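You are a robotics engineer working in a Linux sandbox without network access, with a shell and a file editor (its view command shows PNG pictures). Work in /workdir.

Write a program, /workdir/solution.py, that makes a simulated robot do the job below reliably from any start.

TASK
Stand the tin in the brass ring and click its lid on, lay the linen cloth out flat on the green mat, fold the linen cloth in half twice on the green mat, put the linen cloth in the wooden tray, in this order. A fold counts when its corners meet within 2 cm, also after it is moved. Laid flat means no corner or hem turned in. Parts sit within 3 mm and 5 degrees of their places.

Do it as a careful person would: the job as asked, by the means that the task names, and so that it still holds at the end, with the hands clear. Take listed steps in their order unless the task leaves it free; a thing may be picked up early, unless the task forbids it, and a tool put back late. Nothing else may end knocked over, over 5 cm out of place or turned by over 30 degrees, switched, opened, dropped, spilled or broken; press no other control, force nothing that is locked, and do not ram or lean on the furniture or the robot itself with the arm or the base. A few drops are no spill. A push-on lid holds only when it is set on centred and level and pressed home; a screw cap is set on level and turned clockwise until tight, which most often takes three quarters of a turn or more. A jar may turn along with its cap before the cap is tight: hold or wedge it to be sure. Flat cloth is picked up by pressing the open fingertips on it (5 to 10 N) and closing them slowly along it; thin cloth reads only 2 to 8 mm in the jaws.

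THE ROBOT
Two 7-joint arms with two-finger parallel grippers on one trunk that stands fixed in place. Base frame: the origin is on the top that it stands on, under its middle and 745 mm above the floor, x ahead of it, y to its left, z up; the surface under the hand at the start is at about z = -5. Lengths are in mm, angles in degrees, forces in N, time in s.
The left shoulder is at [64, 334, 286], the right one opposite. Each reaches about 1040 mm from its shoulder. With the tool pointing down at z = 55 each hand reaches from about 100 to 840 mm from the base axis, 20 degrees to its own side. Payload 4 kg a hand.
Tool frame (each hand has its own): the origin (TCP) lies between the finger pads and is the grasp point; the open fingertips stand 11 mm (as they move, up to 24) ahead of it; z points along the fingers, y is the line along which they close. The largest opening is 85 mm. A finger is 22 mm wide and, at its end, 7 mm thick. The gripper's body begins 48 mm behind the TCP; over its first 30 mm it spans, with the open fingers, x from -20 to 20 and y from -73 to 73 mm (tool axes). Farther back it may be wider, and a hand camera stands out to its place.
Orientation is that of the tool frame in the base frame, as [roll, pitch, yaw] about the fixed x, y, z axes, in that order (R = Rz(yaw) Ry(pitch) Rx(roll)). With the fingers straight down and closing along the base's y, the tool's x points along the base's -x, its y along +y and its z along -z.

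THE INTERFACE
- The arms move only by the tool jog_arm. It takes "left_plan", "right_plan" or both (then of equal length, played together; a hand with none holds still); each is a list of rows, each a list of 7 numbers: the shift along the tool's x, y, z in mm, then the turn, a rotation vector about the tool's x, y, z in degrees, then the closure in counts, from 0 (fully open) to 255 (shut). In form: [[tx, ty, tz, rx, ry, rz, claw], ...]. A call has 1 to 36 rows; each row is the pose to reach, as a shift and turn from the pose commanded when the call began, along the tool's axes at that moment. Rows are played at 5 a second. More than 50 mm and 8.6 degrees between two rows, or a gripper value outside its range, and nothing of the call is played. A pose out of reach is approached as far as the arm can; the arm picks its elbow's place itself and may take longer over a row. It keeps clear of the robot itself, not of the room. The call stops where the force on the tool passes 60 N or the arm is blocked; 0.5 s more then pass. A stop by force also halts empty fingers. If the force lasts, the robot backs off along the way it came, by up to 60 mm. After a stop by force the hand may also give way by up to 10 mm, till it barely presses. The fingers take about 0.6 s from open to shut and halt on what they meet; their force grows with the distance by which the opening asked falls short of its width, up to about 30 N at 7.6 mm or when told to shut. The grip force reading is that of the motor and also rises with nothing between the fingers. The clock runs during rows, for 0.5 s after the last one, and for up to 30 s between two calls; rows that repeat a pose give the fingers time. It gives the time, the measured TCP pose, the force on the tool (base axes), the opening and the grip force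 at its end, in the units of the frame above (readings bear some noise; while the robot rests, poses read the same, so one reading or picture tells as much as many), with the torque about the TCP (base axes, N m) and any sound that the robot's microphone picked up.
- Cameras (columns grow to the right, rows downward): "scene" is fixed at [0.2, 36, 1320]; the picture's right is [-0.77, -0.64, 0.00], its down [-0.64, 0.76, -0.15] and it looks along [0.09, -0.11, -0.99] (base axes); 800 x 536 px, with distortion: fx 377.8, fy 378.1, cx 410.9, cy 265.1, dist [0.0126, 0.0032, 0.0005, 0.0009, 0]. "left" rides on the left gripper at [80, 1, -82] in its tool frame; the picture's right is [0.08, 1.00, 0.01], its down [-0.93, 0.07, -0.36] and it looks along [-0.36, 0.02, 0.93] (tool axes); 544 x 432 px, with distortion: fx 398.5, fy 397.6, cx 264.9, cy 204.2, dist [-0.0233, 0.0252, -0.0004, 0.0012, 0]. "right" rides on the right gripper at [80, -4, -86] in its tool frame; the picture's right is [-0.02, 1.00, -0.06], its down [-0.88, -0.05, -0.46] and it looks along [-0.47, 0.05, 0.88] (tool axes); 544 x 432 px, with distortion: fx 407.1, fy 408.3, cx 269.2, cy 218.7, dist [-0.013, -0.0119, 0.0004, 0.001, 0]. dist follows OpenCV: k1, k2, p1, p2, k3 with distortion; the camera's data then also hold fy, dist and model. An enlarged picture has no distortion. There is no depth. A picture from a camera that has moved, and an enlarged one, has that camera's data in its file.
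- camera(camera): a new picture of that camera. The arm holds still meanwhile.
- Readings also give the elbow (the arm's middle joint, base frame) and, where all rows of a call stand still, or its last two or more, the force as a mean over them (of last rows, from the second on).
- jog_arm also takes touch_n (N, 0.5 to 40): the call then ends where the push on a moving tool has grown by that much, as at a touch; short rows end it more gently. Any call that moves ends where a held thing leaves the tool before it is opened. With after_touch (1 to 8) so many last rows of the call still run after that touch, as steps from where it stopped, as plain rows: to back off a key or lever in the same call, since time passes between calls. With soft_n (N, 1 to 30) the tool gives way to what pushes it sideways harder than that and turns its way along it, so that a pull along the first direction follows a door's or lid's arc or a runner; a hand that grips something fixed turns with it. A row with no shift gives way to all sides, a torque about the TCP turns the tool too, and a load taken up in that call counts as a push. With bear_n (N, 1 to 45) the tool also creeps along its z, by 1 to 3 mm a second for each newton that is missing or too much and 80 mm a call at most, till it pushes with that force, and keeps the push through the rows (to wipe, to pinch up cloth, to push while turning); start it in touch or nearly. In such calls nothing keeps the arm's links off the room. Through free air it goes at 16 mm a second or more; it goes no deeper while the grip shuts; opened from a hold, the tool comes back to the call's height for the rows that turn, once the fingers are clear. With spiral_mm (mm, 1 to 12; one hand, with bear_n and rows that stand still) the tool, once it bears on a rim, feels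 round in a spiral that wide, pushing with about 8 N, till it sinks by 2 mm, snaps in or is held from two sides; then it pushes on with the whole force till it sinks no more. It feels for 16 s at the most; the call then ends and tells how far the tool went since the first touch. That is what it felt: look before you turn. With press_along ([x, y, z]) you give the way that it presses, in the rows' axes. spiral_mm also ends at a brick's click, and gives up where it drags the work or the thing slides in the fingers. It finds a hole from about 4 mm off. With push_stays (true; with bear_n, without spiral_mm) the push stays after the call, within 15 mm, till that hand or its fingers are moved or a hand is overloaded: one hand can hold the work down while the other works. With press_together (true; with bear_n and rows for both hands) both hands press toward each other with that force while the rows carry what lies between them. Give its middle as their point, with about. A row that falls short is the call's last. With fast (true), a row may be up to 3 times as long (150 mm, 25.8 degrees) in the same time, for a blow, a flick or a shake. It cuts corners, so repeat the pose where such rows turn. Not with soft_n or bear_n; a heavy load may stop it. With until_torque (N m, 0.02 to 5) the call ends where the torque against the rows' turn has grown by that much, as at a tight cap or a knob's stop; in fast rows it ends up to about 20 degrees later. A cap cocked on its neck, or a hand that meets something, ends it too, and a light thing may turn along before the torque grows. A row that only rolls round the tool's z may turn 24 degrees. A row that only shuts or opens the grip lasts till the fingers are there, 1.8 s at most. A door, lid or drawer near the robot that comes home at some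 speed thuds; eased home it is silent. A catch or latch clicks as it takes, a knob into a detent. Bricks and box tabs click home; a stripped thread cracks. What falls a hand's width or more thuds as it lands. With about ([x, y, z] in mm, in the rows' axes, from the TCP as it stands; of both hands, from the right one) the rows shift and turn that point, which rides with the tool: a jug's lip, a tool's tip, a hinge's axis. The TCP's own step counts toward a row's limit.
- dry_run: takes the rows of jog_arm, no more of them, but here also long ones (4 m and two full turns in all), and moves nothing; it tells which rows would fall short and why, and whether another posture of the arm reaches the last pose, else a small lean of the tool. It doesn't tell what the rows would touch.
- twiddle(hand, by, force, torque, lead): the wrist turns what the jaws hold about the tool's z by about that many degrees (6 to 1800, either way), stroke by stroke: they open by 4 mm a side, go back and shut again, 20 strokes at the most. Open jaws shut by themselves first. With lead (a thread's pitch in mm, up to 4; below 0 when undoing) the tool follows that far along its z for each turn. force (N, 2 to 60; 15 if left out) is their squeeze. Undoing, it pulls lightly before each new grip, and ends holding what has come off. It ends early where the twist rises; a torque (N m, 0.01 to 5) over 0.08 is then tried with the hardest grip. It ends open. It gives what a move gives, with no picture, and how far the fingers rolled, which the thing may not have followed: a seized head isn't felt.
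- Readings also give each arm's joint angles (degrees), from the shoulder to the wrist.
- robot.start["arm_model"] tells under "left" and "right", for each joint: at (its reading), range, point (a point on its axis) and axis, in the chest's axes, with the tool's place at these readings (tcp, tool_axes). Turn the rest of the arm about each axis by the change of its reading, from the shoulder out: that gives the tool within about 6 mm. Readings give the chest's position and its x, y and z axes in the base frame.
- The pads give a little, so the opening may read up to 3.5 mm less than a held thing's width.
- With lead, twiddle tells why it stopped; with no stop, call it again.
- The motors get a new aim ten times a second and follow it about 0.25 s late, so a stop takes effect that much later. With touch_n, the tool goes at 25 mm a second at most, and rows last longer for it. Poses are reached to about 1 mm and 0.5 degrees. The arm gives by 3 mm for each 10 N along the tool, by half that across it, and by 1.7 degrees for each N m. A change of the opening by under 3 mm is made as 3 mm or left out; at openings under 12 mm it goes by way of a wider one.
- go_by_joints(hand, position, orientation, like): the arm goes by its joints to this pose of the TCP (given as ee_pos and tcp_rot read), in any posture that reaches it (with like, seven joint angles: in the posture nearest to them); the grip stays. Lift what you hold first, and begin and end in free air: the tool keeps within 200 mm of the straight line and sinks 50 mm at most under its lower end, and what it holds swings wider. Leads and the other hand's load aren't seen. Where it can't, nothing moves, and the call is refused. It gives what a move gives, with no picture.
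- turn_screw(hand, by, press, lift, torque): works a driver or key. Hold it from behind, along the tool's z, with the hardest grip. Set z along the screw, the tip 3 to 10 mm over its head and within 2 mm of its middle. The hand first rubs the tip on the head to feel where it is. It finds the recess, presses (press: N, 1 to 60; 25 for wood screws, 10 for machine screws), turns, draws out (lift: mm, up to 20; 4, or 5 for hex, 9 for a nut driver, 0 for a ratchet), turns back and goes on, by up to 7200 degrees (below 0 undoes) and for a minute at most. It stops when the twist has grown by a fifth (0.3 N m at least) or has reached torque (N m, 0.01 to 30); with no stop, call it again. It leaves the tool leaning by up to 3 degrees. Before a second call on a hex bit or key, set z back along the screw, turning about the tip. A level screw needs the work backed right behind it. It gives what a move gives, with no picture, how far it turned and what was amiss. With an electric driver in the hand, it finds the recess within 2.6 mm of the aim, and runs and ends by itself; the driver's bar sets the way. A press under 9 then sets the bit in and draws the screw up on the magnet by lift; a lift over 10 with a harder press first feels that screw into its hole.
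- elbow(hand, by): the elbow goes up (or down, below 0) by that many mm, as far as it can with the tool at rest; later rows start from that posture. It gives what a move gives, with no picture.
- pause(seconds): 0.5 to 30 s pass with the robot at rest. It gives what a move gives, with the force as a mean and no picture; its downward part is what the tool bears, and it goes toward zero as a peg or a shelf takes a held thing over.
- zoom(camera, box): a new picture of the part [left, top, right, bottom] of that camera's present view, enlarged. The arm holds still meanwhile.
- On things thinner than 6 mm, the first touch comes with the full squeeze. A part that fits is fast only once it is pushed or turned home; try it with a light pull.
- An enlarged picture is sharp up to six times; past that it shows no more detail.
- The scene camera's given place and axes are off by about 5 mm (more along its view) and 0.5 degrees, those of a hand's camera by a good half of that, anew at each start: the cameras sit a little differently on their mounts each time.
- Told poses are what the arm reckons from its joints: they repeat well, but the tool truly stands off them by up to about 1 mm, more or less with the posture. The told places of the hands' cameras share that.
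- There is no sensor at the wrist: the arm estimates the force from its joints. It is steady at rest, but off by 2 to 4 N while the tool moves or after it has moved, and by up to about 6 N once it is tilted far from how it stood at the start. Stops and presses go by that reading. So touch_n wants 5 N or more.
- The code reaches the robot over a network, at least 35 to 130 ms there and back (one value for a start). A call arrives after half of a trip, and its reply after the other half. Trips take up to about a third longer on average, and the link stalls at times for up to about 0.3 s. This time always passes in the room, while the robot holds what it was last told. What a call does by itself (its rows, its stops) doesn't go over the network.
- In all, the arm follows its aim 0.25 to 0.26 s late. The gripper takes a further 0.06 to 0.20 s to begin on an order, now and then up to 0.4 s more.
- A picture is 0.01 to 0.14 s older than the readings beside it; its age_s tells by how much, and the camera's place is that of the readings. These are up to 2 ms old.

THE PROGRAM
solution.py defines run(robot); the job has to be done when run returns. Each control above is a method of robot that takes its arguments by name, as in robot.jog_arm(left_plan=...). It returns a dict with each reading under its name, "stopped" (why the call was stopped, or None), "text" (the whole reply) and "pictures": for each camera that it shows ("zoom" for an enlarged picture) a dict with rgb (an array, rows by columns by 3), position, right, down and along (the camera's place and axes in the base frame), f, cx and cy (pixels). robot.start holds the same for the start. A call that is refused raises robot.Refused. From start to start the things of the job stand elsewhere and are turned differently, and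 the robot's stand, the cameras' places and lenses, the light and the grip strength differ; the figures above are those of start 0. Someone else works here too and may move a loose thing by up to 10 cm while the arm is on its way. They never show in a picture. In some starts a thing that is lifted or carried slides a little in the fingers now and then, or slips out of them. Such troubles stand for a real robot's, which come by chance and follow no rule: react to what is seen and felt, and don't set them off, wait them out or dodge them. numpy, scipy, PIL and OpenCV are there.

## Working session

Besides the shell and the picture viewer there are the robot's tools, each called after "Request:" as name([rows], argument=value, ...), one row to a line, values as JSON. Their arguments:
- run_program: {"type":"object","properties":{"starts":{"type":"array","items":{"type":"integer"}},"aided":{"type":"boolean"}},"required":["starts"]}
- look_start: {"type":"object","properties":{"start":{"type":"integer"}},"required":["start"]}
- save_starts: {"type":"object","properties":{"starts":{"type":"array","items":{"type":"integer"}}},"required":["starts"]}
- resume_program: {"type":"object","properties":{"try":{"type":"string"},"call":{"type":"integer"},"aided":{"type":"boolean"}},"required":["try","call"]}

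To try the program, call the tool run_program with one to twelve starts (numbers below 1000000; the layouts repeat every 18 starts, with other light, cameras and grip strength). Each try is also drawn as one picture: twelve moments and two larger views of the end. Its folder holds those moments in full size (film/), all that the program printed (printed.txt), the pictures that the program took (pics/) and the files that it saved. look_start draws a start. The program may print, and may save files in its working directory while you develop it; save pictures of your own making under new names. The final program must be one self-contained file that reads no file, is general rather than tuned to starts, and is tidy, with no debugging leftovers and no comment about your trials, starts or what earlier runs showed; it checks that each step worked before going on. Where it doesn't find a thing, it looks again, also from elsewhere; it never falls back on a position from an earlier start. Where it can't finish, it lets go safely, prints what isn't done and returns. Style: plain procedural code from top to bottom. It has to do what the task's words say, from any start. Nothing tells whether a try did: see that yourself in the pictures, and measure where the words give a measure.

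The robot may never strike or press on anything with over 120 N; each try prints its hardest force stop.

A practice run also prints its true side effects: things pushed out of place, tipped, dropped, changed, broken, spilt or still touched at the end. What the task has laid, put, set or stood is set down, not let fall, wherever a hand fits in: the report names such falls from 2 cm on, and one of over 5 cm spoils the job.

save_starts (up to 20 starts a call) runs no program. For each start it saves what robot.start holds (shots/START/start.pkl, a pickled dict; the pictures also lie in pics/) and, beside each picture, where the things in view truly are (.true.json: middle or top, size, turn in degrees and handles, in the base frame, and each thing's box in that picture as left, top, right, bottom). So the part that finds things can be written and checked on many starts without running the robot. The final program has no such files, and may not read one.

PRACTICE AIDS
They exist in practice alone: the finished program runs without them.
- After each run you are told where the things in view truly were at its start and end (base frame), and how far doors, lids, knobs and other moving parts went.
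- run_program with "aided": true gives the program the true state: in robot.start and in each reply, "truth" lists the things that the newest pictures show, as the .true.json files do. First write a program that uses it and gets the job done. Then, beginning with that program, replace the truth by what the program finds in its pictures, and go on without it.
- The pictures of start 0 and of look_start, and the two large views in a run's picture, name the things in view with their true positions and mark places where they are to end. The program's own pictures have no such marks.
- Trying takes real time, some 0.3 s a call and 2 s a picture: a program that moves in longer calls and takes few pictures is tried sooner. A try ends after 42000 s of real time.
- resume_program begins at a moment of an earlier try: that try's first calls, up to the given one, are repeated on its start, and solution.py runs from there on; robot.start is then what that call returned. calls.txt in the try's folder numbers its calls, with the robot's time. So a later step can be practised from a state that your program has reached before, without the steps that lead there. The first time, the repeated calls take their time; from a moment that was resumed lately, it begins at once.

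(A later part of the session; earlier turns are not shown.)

```bash
cd /workdir; wc -l src/*.py; cat src/e_cloth.py
```

```text
  271 src/a_core.py
  266 src/b_vision.py
  269 src/c_tin.py
  221 src/d_clothsee.py
  499 src/e_cloth.py
  309 src/f_fold.py
   55 src/y_run.py
   83 src/z_dev.py
 1973 total
# ---------------------------------------------------------------- handling the cloth

CLOTH_SIDE = 338
PINCH = 42  # the opening from which the fingertips gather a ridge of cloth
HELD = .5  # the jaws read more than this with cloth in them
SIDE = {'left': 1, 'right': -1}
HAND_BALLS = np.array([[0, 0, -60, 48], [0, 35, -60, 32], [0, -35, -60, 32], [85, 0, -90, 32],
                       [55, 0, -160, 50], [0, 0, -250, 50]], float)


def hand_balls(q):
    return q[:3] + HAND_BALLS[:, :3] @ tool_axes(q).T


def usable(hand, q):
    """Whether the arm reaches the pose with its hand clear of the trunk and of both arms' feet."""
    posts = np.array([[15, 0], FOOT['left'], FOOT['right']])
    gaps = np.linalg.norm(hand_balls(q)[:, None, :2] - posts, axis=-1) - HAND_BALLS[:, 3:]
    return gaps.min() > 58 and in_reach(hand, q)


def arms_apart(left, right):
    arms = [np.linspace(FOOT[hand], wrist(q)[:2], 25) for hand, q in zip(HANDS, (left, right))]
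    gaps = np.linalg.norm(hand_balls(left)[:, None] - hand_balls(right), axis=-1) - HAND_BALLS[:, 3:] - HAND_BALLS[:, 3]
    return np.linalg.norm(arms[0][:, None] - arms[1], axis=-1).min() > 135 and gaps.min() > 25


def pinch_poses(hand, xy, yaw, opening=PINCH):
    """The usable poses with both open fingertips on the mat, for this yaw and for the opposite one."""
    poses = []
    for angle in yaw + 180 * np.arange(-3, 4):
        if abs(angle - middle_yaw(hand, xy)) < 180:
            toward = way(angle) * np.sign(way(angle) @ (FOOT[hand] - xy)) * (1 if length(xy - FOOT[hand]) < 450 else -1)
            leaning = (tip_pose(xy, 0, angle, opening, toward * slant) for slant in range(0, 25, 3))
            poses.append(next((q for q in leaning if usable(hand, q) and in_reach(hand, changed(q, rise=40))), None))
    return [q for q in poses if q is not None]


def pair(middle, axis, span, height, turns=(0, 0), lean=0):
    """Both hands shut, span apart along the axis, the left one at its head and leaning out by `lean`."""
    return {hand: hold_pose(hand, middle + SIDE[hand] * way(axis) * span / 2, height, axis + turn,
                            lean=-way(axis) * lean * (hand == 'left')) for hand, turn in zip(HANDS, turns)}


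def set_down(goals):
    """Bring the fingertips down until they touch."""
    for hand in sorted(goals, reverse=True):
        jump(hand, raised(hand, goals[hand]))
    play(in_step([{hand: changed(q, rise=up) for hand, q in goals.items()} for up in (40, 20, 8)], 25, 7))
    for hand, q in goals.items():
        touch_down(hand, q)


def gathering(hand, press=2.4):
    """Rows that press the open fingertips on the cloth and shut them along it."""
    wide = 85 - S['claw'][hand] / 3
    return [changed(hand, rise=tip_ahead(w) - tip_ahead(wide) - press, opening=w)
            for w in (wide, *np.linspace(wide, 13, 5), 0, 0)]


def pinch(goals):
    set_down(goals)
    log_hand('down', *goals)
    rows = {hand: gathering(hand) for hand in goals}
    play(rows)
    log_hand('pinch', *goals)
    if min(map(opening, goals)) < HELD:
        play({hand: rows[hand][::-1] for hand in goals})
        raise Mishap('the fingers got no cloth')


def check_held(hands=HANDS):
    if min(map(opening, hands)) < HELD:
        raise Mishap('the cloth slipped out of a hand')


def let_go(axis, gap=18):
    """Open both hands a little and draw them off the ends of the ridge that they held."""
    play({hand: [changed(hand, opening=gap)] * 2 for hand in HANDS})
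    apart = {hand: raised(hand, changed(hand, pose(hand)[:2] + SIDE[hand] * way(axis) * 28), pose(hand)[2] - S['z0'] - 8)
             for hand in HANDS}
    play(in_step([apart, {hand: raised(hand, q) for hand, q in apart.items()}], 18, 7))


def lift_off(hands=HANDS):
    play(in_step([{hand: changed(hand, rise=up) for hand in hands} for up in (0, 3, 20)]
                 + [{hand: raised(hand, pose(hand)) for hand in hands}], 32, 7))


def drag_out(hand):
    """Hang the cloth from one hand and lay it down at full length at the place of work."""
    q = pose(hand)
    low, high = (150, 290) if hand == 'right' else (20, 220)
    yaw = np.clip(q[3], low, high)
    path = [(tip_place(q), max(q[2] - S['z0'], 50), q[3]), (spot(S['work'] - 40, -190), max(q[2], 150), yaw)]
    path += [(spot(S['work'] + along, out), height, yaw) for along, out, height in
             ((60, -160, 460), (290, -130, 460), (220, -135, 400), (-90, -160, 60), (-135, -160, 16))]
    carry([{hand: hold_pose(hand, *point)} for point in path], 38)
    play({hand: [changed(hand, opening=50)] * 2})
    S['crumpled'] = []


def put_down():
    """After a mishap, lay down on the mat what is still held."""
    for _ in range(3):
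        holding = [hand for hand in HANDS if S['claw'][hand] > 240 and opening(hand) > HELD]
        log_hand('put down')
        for hand in HANDS:
            if hand not in holding[-1:] and S['claw'][hand] > 200:
                play({hand: [changed(hand, rise=3, opening=40)] * 2})
        for hand in HANDS:
            if holding and hand != holding[-1]:
                park(hand)
        try:
            if holding:
                drag_out(holding[-1])
            return
        except Mishap:
            continue


def tray_room(xy):
    """How far a point lies outside the tray."""
    return -cv2.pointPolygonTest(np.float32(corners_of(*S['tray'])), tuple(map(float, xy)), True)


def fetch_cloth():
    """Find the cloth by its stripes, take it by the end that is nearest to the place of work and draw it there."""
    park('left')
    log_tag('heap')
    places = spot(S['end'], -380), spot(S['work'], -200), S['bay'][0], spot(S['end'] - 200, -380)
    for (height, contrast), place in product(((500, .04), (380, .02)), places):
        points = find_stripes(look_at(place, height, -30), place, contrast)
        if points is not None and length(points.mean(0) - place) > 110:
            points = find_stripes(look_at(points.mean(0), height, -30), points.mean(0), contrast)
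        if points is not None and len(points) > 700:
            break
    else:
        raise GiveUp('the cloth was not found')
    middle = points.mean(0)
    goal = spot(S['work'] - 80, -100) + S['dice'].normal(size=2) * 60 * S['fetches']
    S['fetches'] += 1
    for xy in points[np.argsort(np.linalg.norm(points - goal, axis=1))][20::10]:
        xy = xy + unit(middle - xy) * 14
        poses = pinch_poses('right', xy, heading(middle - xy))
        if poses and abs(tray_room(xy)) > 45:
            log('fetch', xy, middle); log_truth('linen cloth')
            pinch({'right': min(poses, key=lambda q: abs(q[3] - 220))})
            return drag_out('right')
    raise GiveUp('the cloth lies out of reach')


def grips_at(cloth, hand, tip, axis):
    """Pinches near a tip with both fingertips on the cloth, as (cost, pose); best is a ridge along the axis."""
    near = cloth['grid'][covered(cloth, circle(tip['at'], 70, 0)[:, :2]) & cloth['mask']]
    near = near[np.argsort(np.linalg.norm(near - tip['at'], axis=1))]
    prints = np.array([[x, y] for x in (-12, 12) for y in (-PINCH / 2 - 11, 0, PINCH / 2 + 11)])
    grips = []
    for turn in (0, 30, -30, 60, -60, 90):
        yaw = axis + turn
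        fits = cloth['mask'][cells(cloth, near[:, None] + prints @ way(np.array([yaw, yaw + 90])))].all(1)
        xy = near[fits.argmax()]
        if fits.any() and min(tray_room(xy + way(yaw + 90) * y) for y in (-34, 0, 34)) > 17:
            grips += [(abs(turn) / 250 + length(xy - tip['at']) / 150 + length(q[4:6]) / 100, q)
                      for q in pinch_poses(hand, xy, yaw)]
    return grips


def hem_likeness(cloth, a, b):
    """How far the outline between two tips runs straight, and along the stripes or across them (0 to 1)."""
    edge, count = cloth['edge'], len(cloth['edge'])
    run, first = min(((q['index'] - p['index']) % count, p['index']) for p, q in ((a, b), (b, a)))
    straight = np.clip((length(a['at'] - b['at']) / run - .8) / .15, 0, 1)
    return cloth['with the weave'][(first + np.arange(run)) % count].mean() * straight


def can_spread(goals, turn):
    """Whether the wrists can turn far enough for the whole way over the front edge and back."""
    return all(abs(q[3] + turn - middle_yaw(hand, spot(S['work'] + SIDE[hand] * 155, out))) < 160
               for hand, q in goals.items() for out in (70, -310))


def choose_pair(cloth, tried, turn_over):
    """Pinches at the two tips that most likely are the ends of one hem, on another side than those tried in vain.

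    Returns the poses, whether it looks like a whole hem, and the side of the cloth as a heading.
    """
    def trust(tip):
        crumpled = any(length(xy - tip['at']) < 75 for xy in S['crumpled'])
        return 0 if crumpled else np.interp(tip['corner'], [0, .15, 1], [.1, .8, 1])

    pairs = []
    for a, b in permutations(cloth['tips'], 2):
        apart = length(a['at'] - b['at'])
        if apart > 190:
            hem, inward = hem_likeness(cloth, a, b), leads_inward(a['at'], b['at'], cloth['middle'])
            side = heading(a['at'] - b['at']) + (-90 if inward else 90)
            whole = hem > .5 and 295 < apart < 365 and cloth['mask'].sum() > 55000
            score = (1.2 * np.interp(hem, [.25, .55], [0, 1]) * np.interp(apart, [275, 300, 350, 375], [0, 1, 1, 0])
                     + np.interp(apart, [170, 320, 340, 460], [0, .3, .3, -1]) + .4 * hem + .8 * (trust(a) + trust(b))
                     + (-2 if turn_over else .2) * inward + whole * (.3 * inward + min(apart - 295, 28) / 30)
                     - 1.5 * sum(abs(wrap(side - other)) < 45 for other in tried) + S['dice'].normal() * .05)
            pairs.append((score, whole, side, a, b))
    best = (-99, None, False, 0)
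    for score, whole, side, a, b in sorted(pairs, key=lambda entry: -entry[0]):
        axis = heading(a['at'] - b['at'])
        turn = wrap(heading(S['u']) - axis)
        if score - .4 < best[0] or abs(turn) > 135:
            continue
        for (left_cost, left), (right_cost, right) in product(grips_at(cloth, 'left', a, axis), grips_at(cloth, 'right', b, axis)):
            goals = {'left': left, 'right': right}
            twist = abs(left[3] + turn - 135) + abs(right[3] + turn - 190)
            total = score - left_cost - right_cost - abs(turn) / 500 - twist / 3000
            if total > best[0] and can_spread(goals, turn) and arms_apart(left, right):
                best = total, goals, whole and max(abs(wrap(q[3] - axis, 180)) for q in (left, right)) < 5, side
                log_pair = (round(score, 2), round(total, 2), uv(a['at']), uv(b['at']), a['corner'], b['corner'], turn, wrap(left[3] - axis, 180), wrap(right[3] - axis, 180))
    if best[1]: log('pair', *log_pair)  # dev
    return best[1:]


def leads_inward(left, right, body):
    """Whether the cloth's body is in front of the hands once they stand side by side along the mat."""
    return cross(left - right, body - right) < 0


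def shake_out(cloth):
    """Take the cloth by one tip and lay it down anew."""
    options = [(tip['corner'] + length(tip['at'] - cloth['middle']) / 200 - cost + S['dice'].normal() * .1, hand, q)
               for tip in cloth['tips'] for hand in HANDS
               for cost, q in grips_at(cloth, hand, tip, heading(tip['at'] - cloth['middle']))]
    if not options:
        return fetch_cloth()
    _, hand, q = max(options, key=lambda option: option[0])
    log('shake', hand, q)
    if hand == 'left':
        park('right')
    pinch({hand: q})
    drag_out(hand)


def held_span():
    return length(tip_place(pose('left')) - tip_place(pose('right')))


def hang(goals):
    """Lift the cloth by two pinches and draw it gently taut between them. Returns their span and the hands' turns."""
    def pull():
        return (np.array(S['reply']['right_ft_force']) - S['reply']['left_ft_force'])[:2] @ S['u']

    pinch(goals)
    left, right = tip_place(goals['left']), tip_place(goals['right'])
    middle, span, square = (left + right) / 2, length(left - right) - 8, heading(S['u'])
    axis = square - wrap(square - heading(left - right))
    turns = [goals[hand][3] - axis for hand in HANDS]
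    air = spot(S['work'], -140)
    carry([pair(middle, axis, span, 40, turns)]
          + [pair(middle + (air - middle) * t, axis + (square - axis) * t, span, 130 + 210 * min(1, 1.5 * t), turns)
             for t in np.linspace(0, 1, 7)], 40)
    pulls = [pull()]
    while span < 400 and pulls[-1] < np.median(pulls[-6:-1] or pulls) + 4:
        check_held()
        span += 8
        if play(in_step([pair(air, square, span, 340, turns)], 20, 7)):
            raise Mishap('the cloth was pulled out of a hand')
        pulls.append(pull())
    check_held()
    log('pulls', np.array(pulls))
    return held_span() - 10, turns


def stroking(hand, reach):
    """Rows that open the shut jaws on the cloth: one fingertip holds it down while the other strokes it by `reach`."""
    q = pose(hand)
    return [changed(q, q[:2] + unit(reach) * w / 2, opening=w, rise=tip_ahead(w) - tip_ahead(0) - 1.5)
            for w in (0, *np.linspace(13, length(reach), 7))]


def smooth_ridges():
    """Stroke out the two pinched ridges toward the rear."""
    for hand in HANDS:
        touch_down(hand, changed(hand, rise=-8))
    play({hand: stroking(hand, (PINCH + 3) * (SIDE[hand] * S['u'] / 10 - S['v'])) for hand in HANDS})
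    lift_off()


def lay_inward(span, turns, by_hem):
    """Let the cloth hang beyond the table's edge and draw it in over it, which wipes its trailing part flat."""
    square = heading(S['u'])
    along = max(S['work'], (corners_of(*S['tray']) @ S['u']).max() + span / 2 + 35)

    def at(out, height):
        return pair(spot(along, out), square, span, height, turns)

    last = next((out for out in range(-302, -150, 10) if all(usable(*entry) for entry in at(out, 8).items())), -150)
    rest, height = at(last, 8), 55 if by_hem or span > 330 else 110
    for hand, q in rest.items():
        for level in pinch_poses(hand, tip_place(q) - S['v'] * PINCH / 2, q[3]):
            if by_hem and abs(level[3] - q[3]) < 1:
                rest[hand] = tip_pose(tip_place(q), 8, q[3], 0, level[4:6])
    carry([at(70, 330), at(70, height + 15), at(-100, height), at(last + 10, height), at(last - 2, 25), rest], 30)
    check_held()
    S['crumpled'] = [] if by_hem else [tip_place(q) for q in rest.values()]
    smooth_ridges() if by_hem else let_go(square, 36)


def lay_outward(span, turns, beyond):
    """Lay the cloth down toward the front and let go so far beyond the mat's edge, where the ridges fall out."""
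    carry([pair(spot(S['work'], out), heading(S['u']), span, height, turns)
           for out, height in ((-305, 325), (-303, 300), (-235, 250), (beyond - 62, 45), (beyond, 14))], 26)
    S['crumpled'] = []
    let_go(heading(S['u']), 36)


def safe_overhang(cloth, goals):
    """How far beyond the mat's edge a held side may be let go. Cloth that unfolds there would draw the rest off the table.

    Only the front side has been wiped flat before, so at any other side all that is missing may be rolled in.
    """
    missing = CLOTH_SIDE - cloth['mask'].sum() / CLOTH_SIDE
    if min(q[:2] @ S['v'] for q in goals.values()) < cloth['middle'] @ S['v']:
        return np.clip(45 - missing, -50, 30)
    return np.interp(missing, [110, 160], [30, 5])


def spread(cloth, goals, by_hem):
    """Hang the cloth from two points and lay it down. A held hem has to lead, or it would end folded back."""
    inward = leads_inward(tip_place(goals['left']), tip_place(goals['right']), cloth['middle'])
    span, turns = hang(goals)
    by_hem = by_hem and 275 < span < 330
    log('span', span, ('I' if inward else 'O') if by_hem else 'g')
    if by_hem and not inward:
        lay_outward(span, turns, safe_overhang(cloth, goals))
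    else:
        lay_inward(span, turns, by_hem)


def slide(*paths):
    """Set shut fingertips on the cloth and move each along its path of (xy, depth of press). False if out of reach.

    Fingertips that glide over the cloth go with the flat of a finger ahead, or the slit between them would catch it.
    """
    def ways(hand, path):
        for yaw in heading(S['u']) + 90 * np.arange(-2, 3):
            if path[0][1] < 1 and abs(way(yaw) @ unit(path[1][0] - path[0][0])) > .7:
                continue
            for slant in sorted(range(-24, 25, 3), key=abs):
                poses = [tip_pose(xy, -press, yaw, 0, unit(path[0][0] - FOOT[hand]) * slant)
                         for xy, press in [(path[0][0], 0), *path]]
                if all(usable(hand, changed(q, rise=up)) for q in poses for up in (0, 40)):
                    yield poses
                    break

    plans = [dict(zip(hands, both)) for hands in permutations(HANDS) for both in product(*map(ways, hands, paths))]
    plans = [plan for plan in plans if len(plan) == 1 or all(map(arms_apart, plan['left'], plan['right']))]
    if not plans:
        log('NOTE unreachable')
        return False
    plan = min(plans, key=lambda plan: sum(length(q[4:6]) + abs(q[3] - middle_yaw(hand, q)) / 30 - SIDE[hand] * q[1] / 50
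                                           for hand in plan for q in plan[hand]))
    set_down({hand: path[0] for hand, path in plan.items()})
    level = {hand: pose(hand)[2] - path[0][2] for hand, path in plan.items()}
    stopped = play(in_step([{hand: changed(path[k + 1], rise=level[hand]) for hand, path in plan.items()}
                            for k in (0, *range(len(paths[0])))], 7, 7))
    log_hand('slid', *plan)
    lift_off(plan)
    return not stopped


def drawing(xy, shift, press=1.5):
    return [(xy, press), (xy + shift, press)]


def pull_back(cloth):
    """Slide a spread cloth that reaches over the front edge back by its rear corners. False if they are not in order."""
    inner = cloth['grid'][grown(cloth['mask'], -17)]
    if S['crumpled'] or cloth['mask'].sum() < 55000:
        return False
    rear = (inner @ S['v']).min() - S['front']
    left, right = [inner[np.argmax(inner @ (SIDE[hand] * S['u'] - S['v']))] for hand in HANDS]
    shift = spot(S['work'], min(-336, rear - 10)) - (left + right) / 2
    if length(left - right) < 190 or rear + shift @ S['v'] < -365:
        return False
    log('pull back', uv(left), uv(right), shift @ S['v'])
    return any(slide(drawing(left, shift + (aside + 2) * S['u']), drawing(right, shift + (aside - 2) * S['u']))
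               for aside in (0, -10, -20))


def pull_in(cloth):
    """Draw what hangs over the front edge up onto the mat. False if it is out of reach."""
    inner = cloth['grid'][grown(cloth['mask'], -7)]
    band = inner[inner @ S['v'] > (inner @ S['v']).max() - 40]
    left, right = (band[band @ S['u'] * side > (band @ S['u'] * side).max() - 25].mean(0) for side in (1, -1))
    log('pull in', uv(left), uv(right))
    return slide(*(drawing(xy, -110 * S['v']) for xy in ((left, right) if length(left - right) > 190 else [band.mean(0)])))


def skew_of(corners):
    return length(corners[0] - corners[2]) - length(corners[1] - corners[3])


def stroke_out(corners, end, other):
    """Hold a hem down and stroke lightly along it and off its end. That pulls it taut and turns its corner out."""
    along = unit(corners[other] - corners[end])
    corner = corners[end] + 17 * way(heading(along) + 90) * np.sign(cross(along, corners.mean(0) - corners[end]))
    beyond = min(17, tray_room(corner) - 17)
    log('smooth', uv(corners[end]), uv(corners[other]))
    return slide(drawing(corner + along * 95, -along * (95 + beyond), .3), drawing(corner + along * 280, 0, 6))


def square_up(corners, skew):
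    """Draw the ends of the shorter diagonal apart."""
    a, b = corners[[1, 3]] if skew > 0 else corners[[0, 2]]
    pull = unit(a - b) * (abs(skew) / 4 + 5)
    log('square', skew)
    return slide(drawing(a - unit(pull) * 45, pull, 5), drawing(b + unit(pull) * 45, -pull, 5))


def smooth(cloth, done):
    """Work on the worst fault of a nearly flat cloth that is not in the list of those done. False if none is left."""
    corners, wavy, blunt = four_sides(cloth)
    tips = tips_of(cloth, corners)
    if cloth['mask'].sum() < 99000 or wavy > 20 or blunt.max() > 25:
        return False
    strokes = []
    for end, step in product(range(4), (1, 3)):
        other = (end + step) % 4
        along, slack = unit(corners[other] - corners[end]), CLOTH_SIDE - length(tips[other] - tips[end])
        name = [round((heading(d) - heading(S['u'])) / 45) % 8 for d in (along, corners[end] - cloth['middle'])]
        if name not in done and (blunt[end] > 5 or slack > 9):
            strokes.append((2 * blunt[end] + slack + (tips[end] - corners[end]) @ along, name, end, other))
    for _, name, end, other in sorted(strokes, reverse=True):
        done.append(name)
        if stroke_out(corners, end, other):
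            return True
    if abs(skew_of(tips)) < 6 or blunt.max() > 9 or done.count('square') > 2:
        return False
    done.append('square')
    return square_up(corners, skew_of(tips))


def unevenness(cloth):
    """How far the cloth is from a full square on the open mat. Below 1, no corner or hem is turned in."""
    corners, wavy, blunt = four_sides(cloth)
    tips = tips_of(cloth, corners)
    slack = CLOTH_SIDE - side_lengths(tips).min()
    return max(wavy / 9, blunt.max() / 6.5, slack / 13, abs(skew_of(tips)) / 9, cloth['hidden'].sum() / 15)


def lay_flat():
    """Spread the cloth again and again, from other sides when that gains nothing, and smooth it until it lies flat.

    Each time that it comes out nearly flat, a little more of what is left is put down to its own size and waves.
    If a corner stays tucked under, the cloth is turned over, so that the corner can be stroked out. If a front corner
    is kinked upward, it would be turned in by the first fold, so the cloth is taken by a side to bring it to the rear.
    """
    widest, tried, smoothed, nearly_flat = 0, [], [], 0
    for _ in range(160):
        try:
            cloth = look_at_cloth(spot(S['work'], -200), 570)
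            if cloth is None:
                fetch_cloth()
                continue
            area = cloth['mask'].sum()
            in_front = cloth['edge'] @ S['v'] > S['front'] - 12
            overhanging = (cloth['hidden'] & in_front).sum()
            if (cloth['hidden'] & ~in_front).mean() > .15 and area < 55000:
                fetch_cloth()
                continue
            if overhanging >= 15 and pull_back(cloth):
                continue
            if overhanging > 110 and pull_in(cloth):
                continue
            if smooth(cloth, smoothed):
                continue
            allowed = min(1 + nearly_flat / 12, 1.6)
            if area > 104000 and unevenness(cloth) >= allowed: front_corner_height(cloth)  # dev
            kinked = unevenness(cloth) < allowed and front_corner_height(cloth) > 8.5 * allowed
            if unevenness(cloth) < allowed and not kinked:
                corners = four_sides(cloth)[0]
                S['side'], S['stripe order'] = side_lengths(corners).mean(), stripe_order(cloth, grown(cloth['mask'], -10))
                return corners
            if area > widest + 4000:
                widest, tried = area, []
            nearly_flat, smoothed = nearly_flat + (area > 104000), []
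            turn_over = area > 104000 and nearly_flat % 3 == 2 and four_sides(cloth)[2].max() > 11
            if kinked: log('NOTE kinked')  # dev
            goals, by_hem, side = choose_pair(cloth, tried + [heading(S['v']), heading(-S['v'])] * int(kinked), turn_over)
            if goals and len(tried) < (12 if widest > 104000 else 4):
                tried = [] if turn_over else tried + [side]
                spread(cloth, goals, by_hem and not turn_over)
            else:
                widest, tried = 0, []
                shake_out(cloth)
        except Mishap as mishap:
            log('MISHAP', mishap)
            put_down()
    raise GiveUp('the cloth would not lie flat')
```

```bash
cd /workdir; cat src/f_fold.py src/y_run.py src/z_dev.py
```

```text
# ---------------------------------------------------------------- folding the cloth and putting it away

OVERHANG = 22  # how far an end of the cloth is put over the table's edge, to be taken there by its faces
INSET = 21  # how far from the corners of that end the hands take it
NEAT, FAIR = 7.5, 10  # how far the outline may be off after a fold, and after the cloth is moved
ARC = (.03, 30), (.2, 92), (.42, 150), (.6, 150), (.8, 98), (.94, 52), (1, 22), (1, 9)  # (share of the way, height) in a fold
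FOUR_LAYERS = 2.2  # the jaws read more than this on the cloth folded twice


def finger_pose(xy, height, yaw, opening, tilt, splay):
    """The pose with the front fingertip at xy. Tilt points the fingers to the rear, splay points them to the tray."""
    q = np.array([0, 0, 0, yaw, 0, 0, claw(opening)], float)
    pads = Rotation.from_euler('ZX', [yaw, tilt], degrees=True)
    axes = (pads * Rotation.from_euler('Y', splay, degrees=True)).as_matrix() @ np.diag([-1., 1., -1.])
    turned, q[4:6] = yaw_and_lean(axes)
    q[3] += wrap(turned - yaw)
    q[:3] = (lifted(xy, S['z0'] + height) + pads.apply([0, opening / 2, 11 * np.sin(np.radians(splay))])
             - axes[:, 2] * tip_ahead(opening))
    return q


def near_enough(hand, *poses):
    return all((joints := posture(hand, q)) is not None and joints[3] > 19 and joints[5] < 111 for q in poses)


def play_rows(rows):
    if play({hand: [row[hand] for row in rows] for hand in HANDS}):
        raise Mishap('a move with the cloth was stopped')


def ends_of(corners):
    """The rear and the front corners, the left one first in each pair."""
    order = corners[np.argsort(corners @ S['v'])]
    return [two[np.argsort(-two @ S['u'])] for two in (order[:2], order[2:])]


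def folded_ends(cloth, square, allowed):
    """The ends of the folded cloth. Layers that do not cover each other show in the size and shape of its outline."""
    if cloth is None:
        raise Mishap('the folded cloth was not found')
    corners, wavy, blunt = four_sides(cloth)
    rear, front = ends_of(corners)
    sizes = side_lengths(corners) if square else np.array([length(left - right) for left, right in (rear, front)])
    excess = sizes - S['side'] / 2
    log('NOTE', 'excess', excess.round(), 'wavy %.0f blunt %.0f' % (wavy, blunt.max()), 'gap', log_gap(square))
    if max(-excess.min() - 2, excess.max(), wavy + 2, blunt.max() + 1) > allowed + S['leeway']:
        raise Mishap('the folded cloth\'s corners do not meet')
    return rear, front


def check_open_corner(cloth, toward, find):
    """Where all four corners meet, the top layer has to reach the outline, and none may stand up in a slanting view."""
    corners = four_sides(cloth)[0]
    corners = np.roll(corners, -np.argmax(corners @ toward), 0)
    outward = unit(corners[0] - corners[2])
    if top_layer_short(cloth, corners) > 13.5 + S['leeway']:
        raise Mishap('the top layer of the cloth falls short')
    log_tag('slant')
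    slanting = find(look_at(corners[0] - outward * 20, 190, lean=outward * 40))
    if slanting is not None: log('NOTE', 'stands', (slanting['edge'] @ outward).max() - (cloth['edge'] @ outward).max(), 'gap', log_gap(True)); log_cloth(None)  # dev
    if slanting is not None and (slanting['edge'] @ outward).max() - (cloth['edge'] @ outward).max() > 11 + S['leeway']:
        raise Mishap('a corner of the cloth stands up')


def overhangs_of(cloth, rear, front, depth):
    """How far the folded cloth reaches beyond the table where each hand will take it, as seen and as its depth tells."""
    places = [spot(corner @ S['u'] - SIDE[hand] * INSET, S['table edge'] + OVERHANG) for hand, corner in zip(HANDS, front)]
    seen = np.array([OVERHANG + hem_beyond(cloth['picture'], xy, S['v'], 24) for xy in places])
    told = rear @ S['v'] + depth - S['front'] - S['table edge']
    overhangs = told + np.clip(seen - told, -8, 8) / 2
    log('overhangs', dict(zip(HANDS, overhangs.round(1))), seen, told)
    return np.where(front @ S['v'] > S['front'] - 9, overhangs, 0)


def scoop_poses(along, overhang, tilt, splay):
    """The poses by which the front finger gets below an overhanging end, those that shut the jaws, and where they do.

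    A hand that can lie flat enough reaches in under the end. A steeper one pins the cloth with its rear finger and
    turns the end up against it with the front one, easing off once so that the hem cannot jam across the jaws.
    """
    def at(out, height, opening):
        return finger_pose(spot(along, S['table edge'] + out), height, heading(S['u']), opening, tilt, splay)

    cos, sin = way(tilt)
    if tilt < 38:
        flap = np.interp(tilt, [20, 30], [36, 29])
        pin, wide, touching = overhang - flap, (flap + 10) / cos, (flap - 3) / cos
        below, shutting = ([at(pin + w * cos, np.interp(w, [13, touching - 10, touching], [6, 8, 3]) - w * sin, w) for w in part]
                           for part in (np.linspace(wide, touching + 4, 3), (*np.linspace(touching, 13, 6), 20, 20, 16, 13, 0, 0)))
    else:
        wide, pin = 85 if tilt < 45 else 70, np.interp(tilt, [30, 55], [overhang - 26, 4])
        level, last = np.interp(tilt, [30, 55], [4 + 11 * abs(way(splay)[1]), 0]), max(4 - pin, 0) / cos
        below = [at(out, -32, wide) for out in (overhang + 10, 4)] + [at(4, level - last * sin, wide)]
        shutting = [at(pin + min(w, last) * cos, level - min(w, last) * sin, w)
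                    for w in (*np.linspace(wide, 29, 6), 25, 21, 17, 13, 0, 0)]
    return [at(overhang + 12 - 60 * cos, 110, wide), at(overhang + 11, 25, wide)] + below, shutting, pin


def edge_tilt(hand, along, overhang, splay):
    """The flattest tilt with which the hand can work at the table's edge."""
    for tilt in range(66 if hand == 'left' else 26, 7, -1):
        around, shutting, _ = scoop_poses(along, overhang, tilt, splay)
        if near_enough(hand, *around, *shutting):
            break
    return tilt


def take_at_edge(front, overhangs, splays):
    """Take all layers of the overhanging end near its two corners.

    Returns for each hand where it holds the cloth, its tilt, and the length of the flap that reaches into its jaws.
    """
    places = {hand: corner @ S['u'] - SIDE[hand] * INSET for hand, corner in zip(HANDS, front)}
    overhangs = dict(zip(HANDS, overhangs))
    tilts = {hand: edge_tilt(hand, places[hand], overhangs[hand], splays[hand]) for hand in HANDS}
    plans = {hand: scoop_poses(places[hand], overhangs[hand], tilts[hand], splays[hand]) for hand in HANDS}
    around = [dict(zip(HANDS, both)) for both in zip(plans['left'][0], plans['right'][0])]
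    log('tilts', tilts, splays)
    jump('right', around[0]['right'])
    jump('left', changed(around[0]['left'], around[0]['left'][:2] + S['u'] * 30))
    if play(in_step(around, 10, 7)):
        raise Mishap('the way round the table\'s edge was blocked')
    log_hand('under'); log_peek('right'); log_peek('left')
    if play({'left': plans['left'][1], 'right': [around[-1]['right']] * 10 + plans['right'][1]}):
        raise Mishap('the jaws were stopped at the table\'s edge')
    log_hand('taken'); log_peek('right'); log_peek('left')
    check_held()
    return ({hand: spot(places[hand], S['table edge'] + plans[hand][2]) for hand in HANDS}, tilts,
            {hand: overhangs[hand] - plans[hand][2] for hand in HANDS})


def toward_right_foot(along):
    """How much (-1 to 1) the right hand's work at the table's edge should give way along the mat for its reach."""
    off = FOOT['right'] - spot(along, 0)
    return np.clip(off @ S['u'] / 120, -1, 1) * np.interp(-off @ S['v'], [560, 615], [0, 1])


def fold_once(corners):
    """Lift the cloth by the middles of two opposite hems and lay it across the mat, one end over the table's edge."""
    middles = (corners + np.roll(corners, -1, 0)) / 2
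    left, right = middles[np.argmax(middles @ S['u']) - np.array([0, 2])]
    axis, span = heading(left - right), length(left - right) - 26
    middle = (left + right) / 2 + way(axis + 90) * 3.5  # the half that comes to lie underneath loses a little in the fold
    axis, turns = heading(S['u']) + wrap(axis - heading(S['u'])), (0, 180)
    goals = {hand: q for hand, turn in zip(HANDS, turns)
             for q in pinch_poses(hand, middle + SIDE[hand] * way(axis) * span / 2, axis) if abs(q[3] - axis - turn) < 1}
    if len(goals) < 2:
        raise Mishap('the middles of the hems are out of reach')
    pinch(goals)
    half, along = S['side'] / 2, S['work'] - 84 + 55 * toward_right_foot(S['work'] - 35)
    less = np.interp(edge_tilt('right', along, OVERHANG, 0), [20, 26], [8, 6])  # a steep hand misses an end that droops
    rest = spot(along, S['table edge'] + OVERHANG - less - half)
    across = heading(S['u']) - 90 - np.degrees(less / half)
    air = rest + way(across + 90) * 215 + S['v'] * 25

    def at(xy, angle, height):
        return pair(xy, angle, span - 2, height, turns)

    carry([at(middle, axis, 30), at(middle, axis, half + 15)], 25)
    check_held()
    carry([at(middle + (air - middle) * t, axis + (across - axis) * t, half + 15) for t in np.linspace(0, 1, 9)], 25)
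    log('AT air'); log_peek('right')
    carry([at(rest + (air - rest) * t, across, height) for t, height in ((.86, half - 25), (.23, 25), (.12, 8), (0, 6))], 18)
    check_held()
    log_hand('laid')
    let_go(across)
    log('FOLD1')
    cloth = look_at_cloth(rest + S['u'] * 65 + S['v'] * 15, 500)
    rear, front = folded_ends(cloth, False, NEAT)
    return rear, front, overhangs_of(cloth, rear, front, S['side'])


def fold_again(rear, front, overhangs):
    """Take both layers of the overhanging end by its corners and lay it on the other end."""
    half, square, give = S['side'] / 2, heading(S['u']), min(toward_right_foot(front[1] @ S['u']), 0)
    splays = {'left': 14 - 16 * give, 'right': 10 * give}
    while splays['left'] < 42 and edge_tilt('left', front[0] @ S['u'] - INSET, overhangs[0], splays['left']) < 45:
        splays['left'] += 1
    if np.abs(overhangs - OVERHANG + [0, 4]).max() > 10:
        raise Mishap('the end of the cloth does not lie at the table\'s edge')
    held, tilts, flaps = take_at_edge(front, overhangs, splays)
    turn = wrap(heading(front.mean(0) - rear.mean(0)) + 90 - square)
    leftward, forward = way(square + turn), way(square + turn - 90)
    hems = {hand: corner - leftward * SIDE[hand] * INSET for hand, corner in zip(HANDS, rear)}
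    goal = {hand: hems[hand] + leftward * 3 + forward * (flaps[hand] + 11 + 1.5 * SIDE[hand]) for hand in HANDS}

    def one(hand, t, height, opening, last_tilt):
        return finger_pose(held[hand] + (goal[hand] - held[hand]) * t, height, square + turn * t, opening,
                           np.interp(t, [0, .6], [tilts[hand], last_tilt]), splays[hand])

    last = {hand: next((tilt for tilt in range(0, 24, 2) if usable(hand, one(hand, 1.04, 9, 34, tilt))), 24) for hand in HANDS}

    def at(t, height, opening=0):
        return {hand: one(hand, t, min(height, half - 5 - flaps[hand]), opening, last[hand]) for hand in HANDS}

    carry([at(t, height) for t, height in ARC], 16)
    log_hand('over'); log_peek('right'); log_peek('left')
    check_held()
    play_rows([at(1, 9, w) for w in (13, 20, 27, 34)] + [at(1 + k / 60, 12 + 3 * k, 34) for k in range(6)])  # tips the flaps over
    lift_off()
    log('FOLD2', last)
    cloth = look_at_cloth(rear.mean(0) + S['v'] * half / 2, 380)
    rear, front = folded_ends(cloth, True, NEAT)
    if stripe_order(cloth, grown(cloth['mask'], -10)) < .65 * S['stripe order']:
        raise Mishap('a layer of the cloth was left behind in the fold')
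    check_open_corner(cloth, S['u'] - S['v'], lambda picture: find_cloth(mat_view(picture)))
    return rear, front


def slide_to_edge(rear, front):
    """Slide the folded cloth under the left hand's open fingertips through a quarter turn, until its open side overhangs.

    Returns the corners at the mat's edge and how far the cloth overhangs at each.
    """
    half, middle, last = S['side'] / 2, (rear + front).mean(0) / 2, heading(S['u']) - 90
    first = last + 90 + wrap(heading(front[0] - rear[0]) - last)
    along = middle @ S['u'] + 40 - 60 * min(toward_right_foot(front[1] @ S['u']), 0)
    goal = spot(along, S['table edge'] + OVERHANG - half / 2)

    def at(t, height=0):
        angle = first + (last - first) * min(1, 1.3 * t)
        return hold_pose('left', middle + (goal - middle) * t + way(angle) * 30, height, angle, 85)

    for _ in range(3):
        park('right')
        set_down({'left': at(0)})
        level = pose('left')[2] - at(0)[2] - 1
        if move('left', *(at(t, level) for t in np.linspace(0, 1, 20)), step=9):
            break
        log_hand('pushed %.1f' % level, 'left')
        lift_off(['left'])
        cloth = look_at_cloth(goal, 380)
        rear, front = folded_ends(cloth, False, FAIR)
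        overhangs = overhangs_of(cloth, rear, front, half)
        if np.abs(overhangs - OVERHANG).max() < 8:
            return front, overhangs
        first = last + wrap(heading(rear[0] - rear[1]) - 90 - last)
        middle = rear.mean(0) + way(first) * half / 2
    raise Mishap('the folded cloth could not be slid to the table\'s edge')


def put_in_tray(front, overhangs):
    """Take the folded cloth by its open side, all four corners in one hand, and draw it in over the tray's rear rim."""
    half, square = S['side'] / 2, heading(S['u'])
    bay, angle, size = S['bay']
    angle = square + wrap(angle - square)
    ahead, rim = way(angle - 90), -size[1] / 2 - TRAY_WALL
    lines = {hand: bay + way(angle) * SIDE[hand] * (length(front[0] - front[1]) / 2 - INSET) for hand in HANDS}
    splays, last = {'right': min(16 * toward_right_foot(front[1] @ S['u']), 0)}, {'left': 25, 'right': 0}
    for hand in ('right', 'left'):
        splays.setdefault(hand, abs(splays['right']) + 14)
        while splays[hand] < 60 and not near_enough(hand, *(
                finger_pose(lines[hand] + ahead * out, height, angle, 0, last[hand], splays[hand])
                for out, height in ((rim - 25, half + 35), (half / 2 + 5, 45)))):
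            splays[hand] += 1
    held, tilts, flaps = take_at_edge(front, overhangs, splays)
    if opening('left') < FOUR_LAYERS:
        raise Mishap('not all corners came into the jaws')

    def lifting(t, height):
        return {hand: finger_pose(held[hand] - (S['v'] * 70 + S['u'] * 90 * t) * t, height - flaps[hand], square, 0,
                                  tilts[hand] * (1 - t) + last[hand] * t, splays[hand]) for hand in HANDS}

    def laying(out, height, bent=0, opening=0):
        return {hand: finger_pose(lines[hand] + ahead * (out + opening - bent * flaps[hand]), height - (1 - bent) * flaps[hand],
                                  angle, opening, last[hand], splays[hand]) for hand in HANDS}

    carry([lifting(.15, 55), lifting(.55, half - 10), lifting(1, half + 35)], 18)
    check_held()
    log_hand('hung'); log_peek('scene')
    carry([laying(rim - 22, half + 40)], 20)
    end = min(half / 2, size[1] / 2 - 35 + flaps['left'])
    carry([laying(rim - 22, half + 12), laying(rim + 15, half), laying(end - 30, 45, 1), laying(end, 25, 1),
           laying(end, TRAY_FLOOR + 6, 1)], 16)
    log_hand('in tray'); log_peek('left')
    check_held()
    play({hand: [laying(end + on * max(flaps[hand] - 18, 0), TRAY_FLOOR + up, 1, w)[hand]
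                 for on, up, w in ((0, 6, 13), (0, 6, 17), (0, 8, 17), (.3, 14, 17), (.7, 20, 17), (1, 26, 17), (1, 48, 17))]
          for hand in HANDS})
    play(in_step([{hand: changed(hand, pose(hand)[:2] + S['u'] * 45 - S['v'] * 30, rise=90) for hand in HANDS}], 25, 7))
    park('left')
    log('TRAY'); log_tag('bay')
    cloth = find_cloth_in_bay(look_at(bay, 360))
    log_cloth(cloth)
    folded_ends(cloth, True, FAIR)
    if cloth['hidden'].mean() > .2:
        raise Mishap('the cloth lies on the tray\'s rim')
    check_open_corner(cloth, S['u'] + S['v'], find_cloth_in_bay)
    park('right')


def fold_flat(corners):
    front, overhangs = slide_to_edge(*fold_again(*fold_once(corners)))
    survey_tray('lid on the tin')
    put_in_tray(front, overhangs)


def fold_and_put_away():
    """Fold the cloth and put it in the tray. If it comes out badly, begin again, and in time judge a little less strictly."""
    for attempt in range(14):
        S['leeway'] = max(attempt - 3, 0) / 2
        try:
            return fold_flat(lay_flat())
        except Mishap as mishap:
            log('MISHAP', mishap)
            put_down()
    raise GiveUp('the cloth could not be folded and put away neatly')


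# ---------------------------------------------------------------- the whole job

def wake_up(robot):
    S.update({'robot': robot, 'reply': robot.start, 'z0': 0., 'mount error': np.zeros(6), 'heard': '',
              'claw': {hand: claw(robot.start[hand + '_width']) for hand in HANDS},
              'pressed': {hand: 0 for hand in HANDS},
              'dice': np.random.default_rng(0), 'fetches': 0, 'crumpled': [], 'clearest': {}, 'snags': []})
    q = pose('right')
    S['mount'] = reframed(robot.start['pictures']['right'], -tool_axes(q).T @ q[:3], tool_axes(q).T)


def survey():
    survey_mat()
    calibrate_camera()
    survey_tray('ring')
    survey_edges()


def deal_with_cloth():
    survey_tray('lid on the tin')
    S['work'] = max((corners_of(*S['tray']) @ S['u']).max() + 195, FOOT['right'] @ S['u'] - 50)
    log('WORK', S['work'])
    feel_table_edge()
    fold_and_put_away()


def let_go_safely():
    """Set down what is still held and take both hands up."""
    if 'work' in S:
        put_down()
    for hand in HANDS:
        if claw(opening(hand) - 5) < S['claw'][hand]:
            touch_down(hand, changed(hand, height=15))
            play({hand: [changed(hand, opening=opening(hand) + 16)] * 2})
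        rise(hand)


def run(robot):
    robot = Counted(robot)  # dev
    wake_up(robot)
    steps = [(survey, 'finding the mat, the tray and the ring'),
             (stand_tin_in_ring, 'standing the tin in the ring'),
             (click_lid_on, 'clicking the lid on'),
             (deal_with_cloth, 'laying the cloth flat, folding it twice and putting it in the tray')]
    try:
        while steps:
            steps[0][0]()
            steps.pop(0)
    except (GiveUp, robot.Refused) as reason:
        log('GiveUp:', reason)
        print('Stopped: %s. Not done: %s.' % (reason, '; '.join(name for _, name in steps)))
        with suppress(GiveUp, robot.Refused):
            let_go_safely()


import sys, pickle, time, os
_log = open('log.txt', 'a') if not os.environ.get('OFFLINE') else sys.stdout
_t0 = time.time(); LIMIT = 5400
def log(*a):
    if not os.environ.get('QUIET'): print(*[np.round(x, 1).tolist() if isinstance(x, np.ndarray) else round(float(x), 2) if isinstance(x, (float, np.floating)) else x for x in a], file=_log, flush=True)
def log_reply():
    r = S['reply']
    extra = {k: v for k, v in r.items() if not k.startswith(('left_', 'right_', 'chest')) and k not in ('text', 'clock', 'truth', 'pictures') and v and 'joints allow' not in k and not k.startswith('stopped in')}
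    if extra and not (len(extra) == 1 and 'as much as was asked' in str(extra)): log('   !', r['clock'], str(extra)[:260])
def log_hand(tag, *hands):
    r = S['reply']
    for h in hands or HANDS:
        log(tag, h[0], 't', r['clock'], 'rt %.0f' % (time.time() - _t0), 'call', S['robot'].calls, pose(h), 'F', r[h + '_ft_force'], 'w', r[h + '_width'], r[h + '_grip_force'], 'J', np.round(r[h + '_joint angles']).astype(int).tolist())
def log_shot(shot, reply):
    S['n'] = S.get('n', 0) + 1
    S['truth'] = reply.get('truth', [])
    state = {k: v for k, v in S.items() if k not in ('robot', 'mount', 'reply')}
    state['mount'] = {k: v for k, v in S['mount'].items() if k != 'rgb'}; state['reply'] = {k: v for k, v in S['reply'].items() if k != 'pictures'}
    pickle.dump(dict(pic=shot, tag=S.get('tag', ''), S=state, call=S['robot'].calls, last=dict(truth=S['truth'])), open('snap%02d.pkl' % S['n'], 'wb'))
    log('  snap', S['n'], S.get('tag', ''), 'call', S['robot'].calls, 't', S['reply']['clock'])
def log_tag(t): S['tag'] = t
def truth(name, key='centre'):
    for t in S.get('truth', []):
        if t['name'] == name and key in t: return t
def log_truth(*names):
    for n in names:
        t = truth(n)
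        if t: log('    TRUE', n, {k: v for k, v in t.items() if k not in ('name', 'box', 'corners')})
class Counted:
    def __init__(self, robot): self.robot = robot; self.calls = 0; self.start = robot.start; self.Refused = robot.Refused
    def __getattr__(self, name):
        def call(**kw):
            self.calls += 1
            if time.time() - _t0 > LIMIT: raise RuntimeError('dev time limit')
            return getattr(self.robot, name)(**kw)
        return call
def resume(robot, path):
    S.update(pickle.load(open(path, 'rb'))['S']); S['robot'] = Counted(robot); S['n'] = 0; S.setdefault('clearest', {}); S.setdefault('snags', []); S.setdefault('stripe order', 1)
    r = S['reply'] = robot.start if 'left_width' in robot.start else S['robot'].pause(seconds=.5)
    S['claw'] = {h: (255 if r[h + '_width'] < 10 else claw(r[h + '_width'] - 12) if r[h + '_grip_force'] > 10 else claw(round(r[h + '_width']))) for h in HANDS}
    S['pressed'] = {h: 0 for h in HANDS}
def uv(p): return [round(float(np.dot(p[:2], S['u']) - S['work'])), round(float(np.dot(p[:2], S['v']) - S['front']))] + [round(z - S['z0']) for z in p[2:]]
def log_cloth(cloth):
    t = truth('linen cloth')
    if t: log('CLOTH', t['lies_open'], 'top', round(t['top_z'] - S['z0']), [uv(p) for p in t['own_corners']])
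    if t and cloth is not None and t['lies_open'] > .85:
        P = np.array(t['own_corners']); P = np.array([P[np.argmin(np.linalg.norm(P[:, :2] - k, axis=1))] for k in four_sides(cloth)[0]])
        log('   true', side_lengths(P[:, :2]).round(), 'skew %.0f' % skew_of(P[:, :2]), 'z', (P[:, 2] - S['z0']).round())
    if cloth is not None:
        c, wavy, blunt = four_sides(cloth)
        log('   seen', side_lengths(tips_of(cloth, c)).round(), 'skew %.0f %.0f' % (skew_of(c), skew_of(tips_of(cloth, c))), 'wavy %.1f blunt %.1f' % (wavy, blunt.max()), 'hidden', cloth['hidden'].sum(), [uv(p) for p in c])
def log_peek(cam):
    if cam == "scene": return log_zoom(tip_place(pose("left")), 200, 150)
    S['truth'] = S['robot'].camera(camera=cam).get('truth', []); log_cloth(None)
def fake_state(robot, st):
    import json
    T = sum([json.load(open(f'/workdir/shots/{st}/pics/000_{c}.true.json'))['things'] for c in ('scene', 'left', 'right')], [])
    class R: start = pickle.load(open(f'/workdir/shots/{st}/start.pkl', 'rb'))
    wake_up(R); S['robot'] = Counted(robot); r = S['reply'] = S['robot'].pause(seconds=.5)
    S['claw'] = {h: claw(round(r[h + '_width'])) for h in HANDS}
    m = [t for t in T if t['name'] == 'green mat'][0]; t = T[0]; b = [t for t in T if t['name'] == 'wooden tray' and 'top' in t][0]
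    u, v = way(m['yaw']), way(m['yaw'] - 90); c = np.array(m['top'][:2])
    S.update({'u': u, 'v': v, 'front': c @ v + 340, 'back': c @ v - 340, 'end': c @ u - 480, 'far end': c @ u + 480, 'z0': m['top'][2], 'tray': (np.array(t['centre'][:2]), t['yaw'], np.array(t['size'][:2])), 'bay': (np.array(b['top'][:2]), b['yaw'], np.array(b['size']))})
    S['work'] = max((corners_of(*S['tray']) @ S['u']).max() + 195, FOOT['right'] @ S['u'] - 50)
def log_zoom(c, rad=230, z=0):
    if 'scene' not in S: S['scene'] = {k: v for k, v in S['robot'].camera(camera='scene')['pictures']['scene'].items() if k != 'rgb'}
    px = project(S['scene'], circle(c, rad, z)); lo = np.maximum(px.min(0), 0); hi = np.minimum(px.max(0), [800, 536])
    S['truth'] = S['robot'].zoom(camera='scene', box=[int(lo[0]), int(lo[1]), int(hi[0]), int(hi[1])]).get('truth', []); log_cloth(None)
def log_gap(square):
    t = truth('linen cloth')
    if not t: return None
    P = np.array(t['own_corners']); D = np.linalg.norm(P[:, None] - P, axis=-1)
    return round(D.max()) if square or t['lies_open'] < .35 else round(np.sort(D, 1)[:, 1].max())
def log_heights(front):
    t = truth('linen cloth')
    if t: P = np.array(t['own_corners']); return [round(P[np.argmin(np.linalg.norm(P[:, :2] - k, axis=1)), 2] - S['z0']) for k in front]
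def log_corner(cloth, out, tag):
    if cloth is None: return
    c = four_sides(cloth)[0]; xy = c[np.argmax(c @ out)]; d = unit(xy - c.mean(0))
    for name, h, lean in (('outside', 170, -35),):
        log_tag(tag + name)
        try: look_at(xy - d * 20, h, 0, d * lean)
        except GiveUp: log('no view', name)
```

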